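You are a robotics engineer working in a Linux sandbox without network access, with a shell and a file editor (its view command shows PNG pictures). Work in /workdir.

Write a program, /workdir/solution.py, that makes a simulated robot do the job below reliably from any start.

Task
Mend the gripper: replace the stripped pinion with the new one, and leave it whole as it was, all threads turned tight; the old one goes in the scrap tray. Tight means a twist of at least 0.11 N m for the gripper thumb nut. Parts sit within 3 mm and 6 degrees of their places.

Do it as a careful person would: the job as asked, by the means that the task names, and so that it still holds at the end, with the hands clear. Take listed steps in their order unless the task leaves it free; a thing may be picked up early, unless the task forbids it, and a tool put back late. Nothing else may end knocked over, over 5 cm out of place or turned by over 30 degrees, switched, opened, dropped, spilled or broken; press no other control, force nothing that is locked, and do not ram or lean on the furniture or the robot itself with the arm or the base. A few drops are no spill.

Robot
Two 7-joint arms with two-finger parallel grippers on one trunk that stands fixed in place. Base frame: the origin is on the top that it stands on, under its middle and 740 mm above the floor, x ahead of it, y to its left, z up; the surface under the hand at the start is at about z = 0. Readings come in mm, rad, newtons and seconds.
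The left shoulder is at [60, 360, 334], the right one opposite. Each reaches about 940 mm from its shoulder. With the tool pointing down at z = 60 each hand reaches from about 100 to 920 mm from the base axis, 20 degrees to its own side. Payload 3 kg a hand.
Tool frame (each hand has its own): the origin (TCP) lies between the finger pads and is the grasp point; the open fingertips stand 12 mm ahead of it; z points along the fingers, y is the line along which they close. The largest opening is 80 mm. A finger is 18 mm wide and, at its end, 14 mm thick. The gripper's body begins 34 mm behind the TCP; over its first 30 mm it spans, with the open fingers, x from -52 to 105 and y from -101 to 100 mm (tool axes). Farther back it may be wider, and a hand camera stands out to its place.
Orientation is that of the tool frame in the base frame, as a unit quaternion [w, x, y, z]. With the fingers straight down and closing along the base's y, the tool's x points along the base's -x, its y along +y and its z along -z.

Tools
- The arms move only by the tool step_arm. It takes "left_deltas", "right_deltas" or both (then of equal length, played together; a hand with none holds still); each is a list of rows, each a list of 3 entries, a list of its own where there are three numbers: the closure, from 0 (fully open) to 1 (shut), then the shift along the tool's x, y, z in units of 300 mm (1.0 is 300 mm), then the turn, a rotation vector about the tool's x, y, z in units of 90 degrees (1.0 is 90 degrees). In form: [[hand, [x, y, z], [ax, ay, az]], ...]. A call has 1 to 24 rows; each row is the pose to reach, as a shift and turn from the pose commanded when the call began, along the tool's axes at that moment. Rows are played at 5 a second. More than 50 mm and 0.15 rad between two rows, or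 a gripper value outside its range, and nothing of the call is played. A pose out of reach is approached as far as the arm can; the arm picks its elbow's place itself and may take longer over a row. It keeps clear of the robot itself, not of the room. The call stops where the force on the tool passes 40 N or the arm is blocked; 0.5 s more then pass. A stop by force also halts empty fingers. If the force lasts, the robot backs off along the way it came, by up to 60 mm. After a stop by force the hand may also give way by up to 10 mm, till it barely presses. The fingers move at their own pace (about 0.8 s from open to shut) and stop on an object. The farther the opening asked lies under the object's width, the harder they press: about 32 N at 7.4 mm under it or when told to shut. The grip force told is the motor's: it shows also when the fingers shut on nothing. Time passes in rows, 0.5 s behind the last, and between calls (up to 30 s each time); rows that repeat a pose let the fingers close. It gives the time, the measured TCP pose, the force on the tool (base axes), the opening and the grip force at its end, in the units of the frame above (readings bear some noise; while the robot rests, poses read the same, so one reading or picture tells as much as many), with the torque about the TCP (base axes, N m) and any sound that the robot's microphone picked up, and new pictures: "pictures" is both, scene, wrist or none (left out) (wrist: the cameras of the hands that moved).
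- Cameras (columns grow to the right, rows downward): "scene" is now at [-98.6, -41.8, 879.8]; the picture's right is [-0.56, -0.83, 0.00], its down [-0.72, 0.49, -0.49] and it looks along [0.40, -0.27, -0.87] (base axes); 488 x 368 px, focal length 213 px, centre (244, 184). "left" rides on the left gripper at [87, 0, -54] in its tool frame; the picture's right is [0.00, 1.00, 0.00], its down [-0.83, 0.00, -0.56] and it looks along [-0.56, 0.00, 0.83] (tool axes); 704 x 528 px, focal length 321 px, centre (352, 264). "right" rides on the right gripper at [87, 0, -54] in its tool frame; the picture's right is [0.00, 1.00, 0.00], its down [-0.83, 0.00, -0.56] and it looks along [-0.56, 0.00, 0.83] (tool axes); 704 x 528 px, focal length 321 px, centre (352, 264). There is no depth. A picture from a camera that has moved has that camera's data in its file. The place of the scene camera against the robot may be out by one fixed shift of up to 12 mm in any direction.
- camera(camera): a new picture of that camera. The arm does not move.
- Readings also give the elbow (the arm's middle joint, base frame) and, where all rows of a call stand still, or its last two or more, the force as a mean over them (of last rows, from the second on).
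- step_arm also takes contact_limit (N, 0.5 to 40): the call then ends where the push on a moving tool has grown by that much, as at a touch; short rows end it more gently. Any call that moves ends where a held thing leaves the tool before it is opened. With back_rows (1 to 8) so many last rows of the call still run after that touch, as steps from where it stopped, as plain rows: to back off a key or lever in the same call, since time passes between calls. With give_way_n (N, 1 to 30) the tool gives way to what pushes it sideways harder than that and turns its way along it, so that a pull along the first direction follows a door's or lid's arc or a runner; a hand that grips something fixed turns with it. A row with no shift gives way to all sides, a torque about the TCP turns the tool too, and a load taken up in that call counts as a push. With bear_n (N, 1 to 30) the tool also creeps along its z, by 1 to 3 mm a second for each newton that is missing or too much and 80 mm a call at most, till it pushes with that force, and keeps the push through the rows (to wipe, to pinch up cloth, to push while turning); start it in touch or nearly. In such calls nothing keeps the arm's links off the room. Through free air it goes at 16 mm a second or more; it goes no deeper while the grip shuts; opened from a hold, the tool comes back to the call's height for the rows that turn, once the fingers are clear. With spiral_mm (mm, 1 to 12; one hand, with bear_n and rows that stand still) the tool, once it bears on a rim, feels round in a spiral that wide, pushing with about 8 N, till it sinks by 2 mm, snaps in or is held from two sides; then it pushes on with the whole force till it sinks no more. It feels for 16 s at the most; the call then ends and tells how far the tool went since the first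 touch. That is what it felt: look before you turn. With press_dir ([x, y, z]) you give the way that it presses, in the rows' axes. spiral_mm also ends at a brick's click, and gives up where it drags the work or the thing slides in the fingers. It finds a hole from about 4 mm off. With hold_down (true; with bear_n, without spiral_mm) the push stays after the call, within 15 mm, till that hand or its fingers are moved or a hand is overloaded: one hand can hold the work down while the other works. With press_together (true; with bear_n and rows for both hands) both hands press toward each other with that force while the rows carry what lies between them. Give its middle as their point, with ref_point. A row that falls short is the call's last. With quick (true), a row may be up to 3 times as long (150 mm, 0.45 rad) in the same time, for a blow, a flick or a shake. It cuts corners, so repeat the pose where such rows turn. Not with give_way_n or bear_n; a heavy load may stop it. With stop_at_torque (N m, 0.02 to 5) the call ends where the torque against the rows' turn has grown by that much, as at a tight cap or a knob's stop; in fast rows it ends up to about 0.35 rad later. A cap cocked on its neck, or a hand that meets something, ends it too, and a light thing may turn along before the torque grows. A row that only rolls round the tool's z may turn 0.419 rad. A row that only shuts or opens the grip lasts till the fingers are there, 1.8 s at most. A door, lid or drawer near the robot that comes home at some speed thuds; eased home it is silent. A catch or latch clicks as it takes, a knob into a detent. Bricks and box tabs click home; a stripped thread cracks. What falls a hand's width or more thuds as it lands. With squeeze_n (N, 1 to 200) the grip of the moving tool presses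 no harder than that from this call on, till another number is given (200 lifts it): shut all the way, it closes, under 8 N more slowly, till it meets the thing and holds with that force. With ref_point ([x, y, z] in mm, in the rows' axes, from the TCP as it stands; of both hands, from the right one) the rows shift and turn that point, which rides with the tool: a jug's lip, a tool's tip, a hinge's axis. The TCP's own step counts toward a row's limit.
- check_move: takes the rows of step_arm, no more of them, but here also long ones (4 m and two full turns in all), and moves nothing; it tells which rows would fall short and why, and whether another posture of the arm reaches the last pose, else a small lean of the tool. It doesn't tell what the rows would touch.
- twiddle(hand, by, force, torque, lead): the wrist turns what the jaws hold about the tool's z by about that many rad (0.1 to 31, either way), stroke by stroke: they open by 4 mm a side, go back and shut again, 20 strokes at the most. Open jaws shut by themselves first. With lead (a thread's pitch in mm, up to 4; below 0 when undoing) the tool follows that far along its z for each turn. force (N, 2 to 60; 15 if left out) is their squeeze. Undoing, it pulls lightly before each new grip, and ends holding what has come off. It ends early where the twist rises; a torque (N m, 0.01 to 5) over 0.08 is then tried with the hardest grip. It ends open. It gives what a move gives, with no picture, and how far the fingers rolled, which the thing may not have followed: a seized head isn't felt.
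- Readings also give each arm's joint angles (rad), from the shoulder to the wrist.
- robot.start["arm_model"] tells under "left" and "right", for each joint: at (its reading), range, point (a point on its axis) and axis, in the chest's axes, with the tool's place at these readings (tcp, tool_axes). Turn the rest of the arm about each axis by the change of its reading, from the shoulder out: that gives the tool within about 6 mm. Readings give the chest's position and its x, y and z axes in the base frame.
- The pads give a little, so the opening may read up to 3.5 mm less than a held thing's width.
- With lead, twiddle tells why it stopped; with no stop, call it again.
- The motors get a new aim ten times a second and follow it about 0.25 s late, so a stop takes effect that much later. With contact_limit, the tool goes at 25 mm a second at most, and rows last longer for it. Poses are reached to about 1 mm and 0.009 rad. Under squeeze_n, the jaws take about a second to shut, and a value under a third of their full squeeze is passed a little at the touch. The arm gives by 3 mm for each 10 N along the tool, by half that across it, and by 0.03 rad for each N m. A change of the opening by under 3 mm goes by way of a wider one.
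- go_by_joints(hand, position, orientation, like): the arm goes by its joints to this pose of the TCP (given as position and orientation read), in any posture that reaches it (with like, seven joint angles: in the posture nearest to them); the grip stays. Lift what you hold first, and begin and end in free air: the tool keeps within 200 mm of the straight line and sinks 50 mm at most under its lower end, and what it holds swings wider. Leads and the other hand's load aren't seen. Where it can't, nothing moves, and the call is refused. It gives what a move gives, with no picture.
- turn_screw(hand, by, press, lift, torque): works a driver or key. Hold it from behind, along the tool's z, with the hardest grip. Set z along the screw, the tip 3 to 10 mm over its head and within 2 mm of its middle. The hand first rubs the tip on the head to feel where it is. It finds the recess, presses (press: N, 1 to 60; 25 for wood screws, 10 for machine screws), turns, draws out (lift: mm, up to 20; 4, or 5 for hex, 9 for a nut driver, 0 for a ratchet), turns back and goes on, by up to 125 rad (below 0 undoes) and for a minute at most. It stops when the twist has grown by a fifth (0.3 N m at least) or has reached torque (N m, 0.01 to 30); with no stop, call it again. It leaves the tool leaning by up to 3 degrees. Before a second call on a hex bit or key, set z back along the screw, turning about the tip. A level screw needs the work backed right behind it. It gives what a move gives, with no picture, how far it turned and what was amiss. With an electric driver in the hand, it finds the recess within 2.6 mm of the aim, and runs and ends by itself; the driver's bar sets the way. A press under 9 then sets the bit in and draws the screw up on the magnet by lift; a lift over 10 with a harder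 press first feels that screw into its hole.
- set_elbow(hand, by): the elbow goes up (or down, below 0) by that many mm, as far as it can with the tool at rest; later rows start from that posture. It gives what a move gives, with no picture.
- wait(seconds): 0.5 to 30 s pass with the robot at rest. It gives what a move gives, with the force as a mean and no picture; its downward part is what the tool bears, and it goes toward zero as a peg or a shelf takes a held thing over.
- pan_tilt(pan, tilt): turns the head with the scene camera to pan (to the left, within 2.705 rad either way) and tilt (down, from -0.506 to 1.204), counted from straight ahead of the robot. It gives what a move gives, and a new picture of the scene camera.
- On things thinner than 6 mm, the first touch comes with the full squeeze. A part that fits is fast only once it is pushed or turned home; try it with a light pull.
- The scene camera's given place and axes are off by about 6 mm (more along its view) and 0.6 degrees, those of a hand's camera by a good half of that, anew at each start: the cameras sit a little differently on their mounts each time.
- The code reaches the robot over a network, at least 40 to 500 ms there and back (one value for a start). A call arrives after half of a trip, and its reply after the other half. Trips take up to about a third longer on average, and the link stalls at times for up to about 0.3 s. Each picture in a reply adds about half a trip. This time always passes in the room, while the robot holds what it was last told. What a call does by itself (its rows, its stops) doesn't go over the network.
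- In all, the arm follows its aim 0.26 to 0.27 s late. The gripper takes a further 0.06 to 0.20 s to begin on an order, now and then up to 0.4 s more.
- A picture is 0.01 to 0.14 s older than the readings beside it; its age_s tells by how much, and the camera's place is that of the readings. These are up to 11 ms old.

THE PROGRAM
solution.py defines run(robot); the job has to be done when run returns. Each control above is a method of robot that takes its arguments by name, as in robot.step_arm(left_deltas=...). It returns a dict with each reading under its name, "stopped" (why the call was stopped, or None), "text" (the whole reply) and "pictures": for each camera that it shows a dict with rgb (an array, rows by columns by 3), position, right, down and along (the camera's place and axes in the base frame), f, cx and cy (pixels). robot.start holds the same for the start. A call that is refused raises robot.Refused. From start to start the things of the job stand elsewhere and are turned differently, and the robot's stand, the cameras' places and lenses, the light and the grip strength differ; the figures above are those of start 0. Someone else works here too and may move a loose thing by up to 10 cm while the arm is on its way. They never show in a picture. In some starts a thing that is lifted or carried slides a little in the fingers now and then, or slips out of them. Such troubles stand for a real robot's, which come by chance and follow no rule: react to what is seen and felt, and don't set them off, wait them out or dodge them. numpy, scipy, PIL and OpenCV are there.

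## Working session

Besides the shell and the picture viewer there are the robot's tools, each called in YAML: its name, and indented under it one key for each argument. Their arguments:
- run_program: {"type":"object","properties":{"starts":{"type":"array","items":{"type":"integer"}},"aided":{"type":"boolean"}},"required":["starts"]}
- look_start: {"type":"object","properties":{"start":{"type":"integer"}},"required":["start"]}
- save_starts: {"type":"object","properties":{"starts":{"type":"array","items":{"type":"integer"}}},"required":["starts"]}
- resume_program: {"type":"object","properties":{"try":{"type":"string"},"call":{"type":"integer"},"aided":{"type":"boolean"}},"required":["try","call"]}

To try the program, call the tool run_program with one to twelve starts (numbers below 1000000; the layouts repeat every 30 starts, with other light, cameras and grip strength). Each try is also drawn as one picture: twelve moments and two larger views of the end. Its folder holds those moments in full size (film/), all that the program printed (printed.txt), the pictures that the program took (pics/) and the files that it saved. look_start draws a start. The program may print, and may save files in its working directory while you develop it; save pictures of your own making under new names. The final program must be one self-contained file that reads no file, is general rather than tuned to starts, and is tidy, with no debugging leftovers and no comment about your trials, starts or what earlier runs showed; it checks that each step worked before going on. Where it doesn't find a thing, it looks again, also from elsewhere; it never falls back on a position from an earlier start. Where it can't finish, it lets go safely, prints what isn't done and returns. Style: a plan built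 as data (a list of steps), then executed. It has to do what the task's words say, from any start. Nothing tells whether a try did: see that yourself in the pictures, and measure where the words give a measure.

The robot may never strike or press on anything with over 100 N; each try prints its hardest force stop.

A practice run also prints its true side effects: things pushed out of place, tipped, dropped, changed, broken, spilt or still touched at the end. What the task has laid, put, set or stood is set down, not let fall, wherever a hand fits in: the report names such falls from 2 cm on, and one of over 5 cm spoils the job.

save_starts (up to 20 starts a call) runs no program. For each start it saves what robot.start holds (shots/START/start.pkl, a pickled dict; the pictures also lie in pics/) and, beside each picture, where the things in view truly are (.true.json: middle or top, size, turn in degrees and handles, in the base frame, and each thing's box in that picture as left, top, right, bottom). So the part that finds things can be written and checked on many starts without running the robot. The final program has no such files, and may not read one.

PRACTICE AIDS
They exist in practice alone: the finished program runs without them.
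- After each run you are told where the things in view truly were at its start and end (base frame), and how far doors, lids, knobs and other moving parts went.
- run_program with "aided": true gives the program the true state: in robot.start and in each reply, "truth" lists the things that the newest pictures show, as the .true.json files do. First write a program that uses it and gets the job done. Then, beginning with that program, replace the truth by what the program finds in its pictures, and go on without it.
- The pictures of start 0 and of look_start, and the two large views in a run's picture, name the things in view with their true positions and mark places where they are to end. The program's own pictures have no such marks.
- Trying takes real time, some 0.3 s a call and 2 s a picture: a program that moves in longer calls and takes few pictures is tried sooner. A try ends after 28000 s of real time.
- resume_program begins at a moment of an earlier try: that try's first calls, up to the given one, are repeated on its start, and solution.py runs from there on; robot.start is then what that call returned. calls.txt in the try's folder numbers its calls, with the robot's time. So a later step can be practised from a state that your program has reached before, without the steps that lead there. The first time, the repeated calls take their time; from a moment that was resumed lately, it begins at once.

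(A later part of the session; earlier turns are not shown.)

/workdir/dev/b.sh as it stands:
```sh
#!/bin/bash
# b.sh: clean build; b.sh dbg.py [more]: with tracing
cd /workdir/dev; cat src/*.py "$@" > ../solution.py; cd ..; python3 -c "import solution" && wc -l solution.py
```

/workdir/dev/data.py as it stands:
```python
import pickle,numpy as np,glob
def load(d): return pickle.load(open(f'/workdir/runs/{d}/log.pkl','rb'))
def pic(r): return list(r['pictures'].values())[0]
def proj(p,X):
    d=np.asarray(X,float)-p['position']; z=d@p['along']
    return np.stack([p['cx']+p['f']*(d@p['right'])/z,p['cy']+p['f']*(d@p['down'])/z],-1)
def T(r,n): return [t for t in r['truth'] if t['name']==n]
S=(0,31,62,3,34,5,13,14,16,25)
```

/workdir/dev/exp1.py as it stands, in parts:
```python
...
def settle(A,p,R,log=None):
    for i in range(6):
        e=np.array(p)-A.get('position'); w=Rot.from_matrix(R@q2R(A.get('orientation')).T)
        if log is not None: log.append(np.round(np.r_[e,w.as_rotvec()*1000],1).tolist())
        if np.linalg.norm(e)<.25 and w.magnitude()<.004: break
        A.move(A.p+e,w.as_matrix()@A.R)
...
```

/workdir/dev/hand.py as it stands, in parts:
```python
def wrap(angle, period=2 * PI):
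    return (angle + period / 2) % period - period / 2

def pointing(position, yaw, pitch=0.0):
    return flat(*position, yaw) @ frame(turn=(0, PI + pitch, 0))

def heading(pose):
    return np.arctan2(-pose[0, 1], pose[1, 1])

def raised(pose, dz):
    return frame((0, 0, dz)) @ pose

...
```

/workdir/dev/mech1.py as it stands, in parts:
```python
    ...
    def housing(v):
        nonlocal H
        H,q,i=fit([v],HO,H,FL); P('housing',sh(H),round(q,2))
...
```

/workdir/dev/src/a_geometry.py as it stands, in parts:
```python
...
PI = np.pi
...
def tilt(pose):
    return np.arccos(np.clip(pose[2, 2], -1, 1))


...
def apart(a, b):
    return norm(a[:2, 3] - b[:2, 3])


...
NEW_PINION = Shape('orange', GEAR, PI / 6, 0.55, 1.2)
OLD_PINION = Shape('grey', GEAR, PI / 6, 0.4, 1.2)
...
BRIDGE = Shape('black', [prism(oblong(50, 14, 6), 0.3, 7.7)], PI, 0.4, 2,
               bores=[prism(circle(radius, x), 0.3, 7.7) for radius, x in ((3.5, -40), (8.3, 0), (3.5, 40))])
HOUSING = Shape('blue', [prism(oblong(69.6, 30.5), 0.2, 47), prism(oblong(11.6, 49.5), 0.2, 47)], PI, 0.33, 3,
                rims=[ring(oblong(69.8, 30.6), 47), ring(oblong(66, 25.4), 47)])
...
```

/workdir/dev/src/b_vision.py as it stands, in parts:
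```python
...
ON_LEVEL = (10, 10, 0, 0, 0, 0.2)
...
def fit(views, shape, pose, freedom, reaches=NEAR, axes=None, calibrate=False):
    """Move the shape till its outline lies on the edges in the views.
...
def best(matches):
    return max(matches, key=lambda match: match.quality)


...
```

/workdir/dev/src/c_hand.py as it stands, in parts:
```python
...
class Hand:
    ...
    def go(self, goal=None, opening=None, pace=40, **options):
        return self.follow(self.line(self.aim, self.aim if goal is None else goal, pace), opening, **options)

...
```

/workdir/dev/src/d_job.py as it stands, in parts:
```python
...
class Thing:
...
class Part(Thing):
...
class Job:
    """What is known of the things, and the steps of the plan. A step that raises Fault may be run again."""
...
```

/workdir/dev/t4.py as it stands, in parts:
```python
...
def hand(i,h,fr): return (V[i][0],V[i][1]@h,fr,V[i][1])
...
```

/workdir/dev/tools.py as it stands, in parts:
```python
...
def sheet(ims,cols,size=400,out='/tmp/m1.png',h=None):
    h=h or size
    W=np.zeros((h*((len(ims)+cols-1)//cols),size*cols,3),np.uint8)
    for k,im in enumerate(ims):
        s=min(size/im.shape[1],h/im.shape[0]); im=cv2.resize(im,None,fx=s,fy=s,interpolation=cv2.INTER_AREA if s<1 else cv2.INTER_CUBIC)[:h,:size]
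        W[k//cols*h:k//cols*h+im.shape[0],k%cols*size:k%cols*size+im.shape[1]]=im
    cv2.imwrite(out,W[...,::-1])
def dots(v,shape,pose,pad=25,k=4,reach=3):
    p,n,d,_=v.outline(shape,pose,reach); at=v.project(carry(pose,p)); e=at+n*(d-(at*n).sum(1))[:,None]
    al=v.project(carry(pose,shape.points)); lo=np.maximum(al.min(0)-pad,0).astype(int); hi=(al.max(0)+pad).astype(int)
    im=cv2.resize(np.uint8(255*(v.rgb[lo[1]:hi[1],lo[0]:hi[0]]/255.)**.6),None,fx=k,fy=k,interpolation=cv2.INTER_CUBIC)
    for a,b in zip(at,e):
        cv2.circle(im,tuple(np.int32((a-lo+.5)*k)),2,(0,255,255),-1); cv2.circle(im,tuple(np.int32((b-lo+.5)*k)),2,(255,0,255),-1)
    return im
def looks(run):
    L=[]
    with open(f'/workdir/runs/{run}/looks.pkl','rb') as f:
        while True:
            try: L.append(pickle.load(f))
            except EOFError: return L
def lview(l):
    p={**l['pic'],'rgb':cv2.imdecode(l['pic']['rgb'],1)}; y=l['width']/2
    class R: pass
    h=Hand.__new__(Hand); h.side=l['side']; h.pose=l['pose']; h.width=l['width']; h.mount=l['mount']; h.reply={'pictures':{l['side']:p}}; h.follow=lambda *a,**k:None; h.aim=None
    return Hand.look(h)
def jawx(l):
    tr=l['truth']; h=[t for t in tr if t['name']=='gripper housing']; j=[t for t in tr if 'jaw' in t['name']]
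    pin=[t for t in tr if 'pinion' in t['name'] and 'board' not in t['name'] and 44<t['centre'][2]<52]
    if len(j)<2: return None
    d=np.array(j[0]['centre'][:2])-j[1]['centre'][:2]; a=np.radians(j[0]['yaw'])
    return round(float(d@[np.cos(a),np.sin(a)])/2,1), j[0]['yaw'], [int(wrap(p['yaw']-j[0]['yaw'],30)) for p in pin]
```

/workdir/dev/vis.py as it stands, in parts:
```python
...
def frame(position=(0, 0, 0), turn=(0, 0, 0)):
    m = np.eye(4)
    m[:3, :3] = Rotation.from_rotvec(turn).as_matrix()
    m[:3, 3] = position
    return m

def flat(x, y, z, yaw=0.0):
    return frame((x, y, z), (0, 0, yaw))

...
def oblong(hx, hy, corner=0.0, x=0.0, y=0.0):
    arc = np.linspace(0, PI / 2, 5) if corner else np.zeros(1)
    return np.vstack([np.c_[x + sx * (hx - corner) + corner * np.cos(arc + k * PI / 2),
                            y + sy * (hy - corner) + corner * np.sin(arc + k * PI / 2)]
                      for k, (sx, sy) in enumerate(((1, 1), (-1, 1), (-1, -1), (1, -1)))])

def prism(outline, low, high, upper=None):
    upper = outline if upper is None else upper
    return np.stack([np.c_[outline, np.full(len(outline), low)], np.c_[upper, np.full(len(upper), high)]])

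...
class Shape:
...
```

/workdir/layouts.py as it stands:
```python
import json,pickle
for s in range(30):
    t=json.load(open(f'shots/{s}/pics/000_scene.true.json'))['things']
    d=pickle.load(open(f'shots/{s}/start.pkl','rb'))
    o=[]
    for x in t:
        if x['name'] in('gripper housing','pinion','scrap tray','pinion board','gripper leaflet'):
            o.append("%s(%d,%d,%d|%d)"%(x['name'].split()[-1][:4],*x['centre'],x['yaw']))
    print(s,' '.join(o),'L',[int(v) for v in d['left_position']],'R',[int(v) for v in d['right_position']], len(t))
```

resume_program:
  try: "014_start16"
  call: 49
  aided: true

```text
start 16: the program ran to its end; ended at 251 s after 105 calls; force stops 1, the hardest at 40 N; side effects: none; picture: runs/015_start16/film.png
truly, at the start (base frame, mm): gripper housing middle [350.0, 34.0, 33.0], turned -74.0 degrees; gripper jaw middle [346.0, 19.0, 65.0], turned -74.0 degrees; gripper jaw middle [354.0, 49.0, 65.0], turned 106.0 degrees; pinion middle [404.0, 271.0, 17.0], turned 130.0 degrees; bearing bridge middle [350.0, 34.0, 51.0], turned -74.0 degrees; gripper thumb nut middle [311.0, 23.0, 63.0], turned -74.0 degrees; gripper thumb nut middle [388.0, 45.0, 63.0], turned -74.0 degrees; grip scrap tray top [292.0, -209.0, 4.0], turned -83.0 degrees; pinion board middle [348.0, 290.0, 7.0], turned -90.0 degrees; gripper leaflet middle [612.0, -17.0, 133.0], turned -88.0 degrees; scrap tray middle [292.0, -209.0, 12.0], turned -83.0 degrees
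truly, at the end (base frame, mm): gripper housing middle [348.0, 40.0, 33.0], turned -64.0 degrees; gripper jaw middle [347.0, 24.0, 65.0], turned -64.0 degrees; gripper jaw middle [349.0, 55.0, 65.0], turned 115.0 degrees; pinion middle [404.0, 271.0, 17.0], turned 130.0 degrees; bearing bridge middle [348.0, 40.0, 51.0], turned -64.0 degrees; gripper thumb nut middle [312.0, 22.0, 64.0], turned 106.0 degrees; gripper thumb nut middle [384.0, 57.0, 63.0], turned -64.0 degrees; stripped pinion middle [348.0, 40.0, 48.0], turned -64.0 degrees; grip scrap tray top [292.0, -209.0, 4.0], turned -83.0 degrees; scrap tray middle [292.0, -209.0, 12.0], turned -83.0 degrees; pinion board middle [348.0, 290.0, 7.0], turned -90.0 degrees; gripper leaflet middle [612.0, -17.0, 133.0], turned -88.0 degrees
 -0.4 -0.1] | F[ 0.4  0.  -0.7] Tz0.00 d[0.6 0.4 0.1]
  3.1 | F[-2.7 -4.6 14.9] Tz-0.01 d[ 0.3 -0.1  0.2] | F[-3.   0.2 11.5] Tz-0.02 d[-0.5  1.9  0.4] | F[0.7 0.6 0.7] Tz0.00 d[ 0.2 -0.8 -0.2]
  -3.1 | F[-1.7 -3.4 12.7] Tz-0.01 d[ 0.9  0.5 -0.3] | F[-1.6 -0.4  8.2] Tz0.03 d[ 0.2  1.6 -1.5] | F[0.5 0.6 0.4] Tz0.02 d[ 0.4  0.2 -0.5]
  -3.1 | F[ 1.2 -4.5 15. ] Tz-0.03 d[0.7 0.  0. ] | F[2.3 0.7 9. ] Tz-0.03 d[ 1.9  1.3 -1.5] | F[0.3 0.5 0.2] Tz-0.01 d[ 0.   0.3 -0.9]
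([([347.0, 34.0], -69.0), ([347.0, 35.0], -69.0)], [[345.0, 20.0], [350.0, 50.0]])
press 3 0.4
  3.1 | F[-1.2 -1.7  5.6] Tz-0.01 d[ 0.   0.3 -1. ] | F[-0.1 -1.1  5.8] Tz-0.02 d[ 0.5 -0.2 -0.5] | F[0.1 0.6 0.1] Tz0.02 d[ 0.2  0.6 -0.7]
  3.1 | F[-1.  -2.   9.2] Tz0.00 d[-0.1  0.5 -0.4] | F[-2.5  0.6  6.9] Tz0.06 d[-0.7  1.1 -0.1] | F[-2.1  0.6  0.9] Tz0.01 d[-0.4  0.4 -0.5]
  -3.1 | F[-1.4 -4.4  9.6] Tz0.00 d[0.1 0.4 0. ] | F[-2.3  0.   6.2] Tz0.06 d[-0.2  1.3 -0.8] | F[-0.8  1.6  0.4] Tz-0.01 d[-0.5  0.3 -0.5]
  -3.1 | F[-2.  -2.3 10.2] Tz0.04 d[ 0.4 -0.1  0.4] | F[3.2 0.4 5.7] Tz0.02 d[ 1.9  1.  -0.4] | F[ 0.4 -0.9  1.7] Tz0.02 d[0.1 0.  0.2]
([([347.0, 36.0], -66.0), ([347.0, 36.0], -66.0)], [[345.0, 21.0], [348.0, 52.0]])
press 3 0.25
  3.1 | F[-1.4 -3.5  9.5] Tz0.04 d[0.  0.1 0.2] | F[ 1.  -5.  10.9] Tz-0.03 d[0.9 0.7 0.3] | F[-0.2 -0.4  0.2] Tz-0.02 d[ 0.2 -0.2  0.3]
  3.1 | F[-1.4  0.6  7.6] Tz-0.01 d[0.3 0.2 0.6] | F[-0.2  1.   7.7] Tz0.01 d[-0.6  1.8  0.7] | F[-1.5  0.5  3.3] Tz-0.02 d[-0.4  1.8  0.1]
  -3.1 | F[-1.5  0.7  9. ] Tz-0.03 d[ 0.6  0.7 -0.7] | F[-1.1  1.1  6.1] Tz-0.02 d[-0.1  1.1 -1.3] | F[-0.2 -0.9 -1.2] Tz-0.01 d[-0.5  0.5 -0.1]
  -3.1 | F[ 1.  -2.6  9.1] Tz-0.07 d[ 0.5  0.4 -0.5] | F[2.  1.1 4.3] Tz-0.01 d[ 1.1  0.8 -1.3] | F[ 0.8  0.1 -0.8] Tz0.00 d[1.  0.6 0.5]
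([([348.0, 38.0], -65.0), ([348.0, 38.0], -65.0)], [[346.0, 22.0], [349.0, 53.0]])
press 1.5 0.4
  3.1 | F[-1.5 -0.1  3.9] Tz0.00 d[0.7 0.1 0.1] | F[-0.3  1.4  2.2] Tz-0.04 d[0.2 0.5 0.4] | F[-0.7 -0.1 -1. ] Tz-0.01 d[-0.1 -0.4  0.1]
  3.1 | F[ 1.1 -1.8  5.8] Tz-0.02 d[1.1 0.3 0.4] | F[-0.9 -2.4  6.5] Tz-0.04 d[0.3 1.1 0.9] | F[ 0.2  0.6 -0.3] Tz-0.03 d[0.3 1.1 0.5]
  -3.1 | F[-1.8 -3.5  6.4] Tz0.02 d[0.3 1.1 0.4] | F[-1.4  0.6  5.1] Tz0.01 d[ 1.   0.5 -0.2] | F[-1.2 -1.2  1. ] Tz-0.05 d[ 0.  -0.4  0.3]
  -3.1 | F[ 1.6 -0.9  5.7] Tz0.00 d[0.8 0.6 0. ] | F[0.9 1.6 2. ] Tz0.03 d[ 0.4  0.1 -0.4] | F[0.  1.  0.9] Tz0.01 d[0.3 0.  0.1]
([([348.0, 40.0], -64.0), ([348.0, 40.0], -64.0)], [[347.0, 24.0], [349.0, 55.0]])
```

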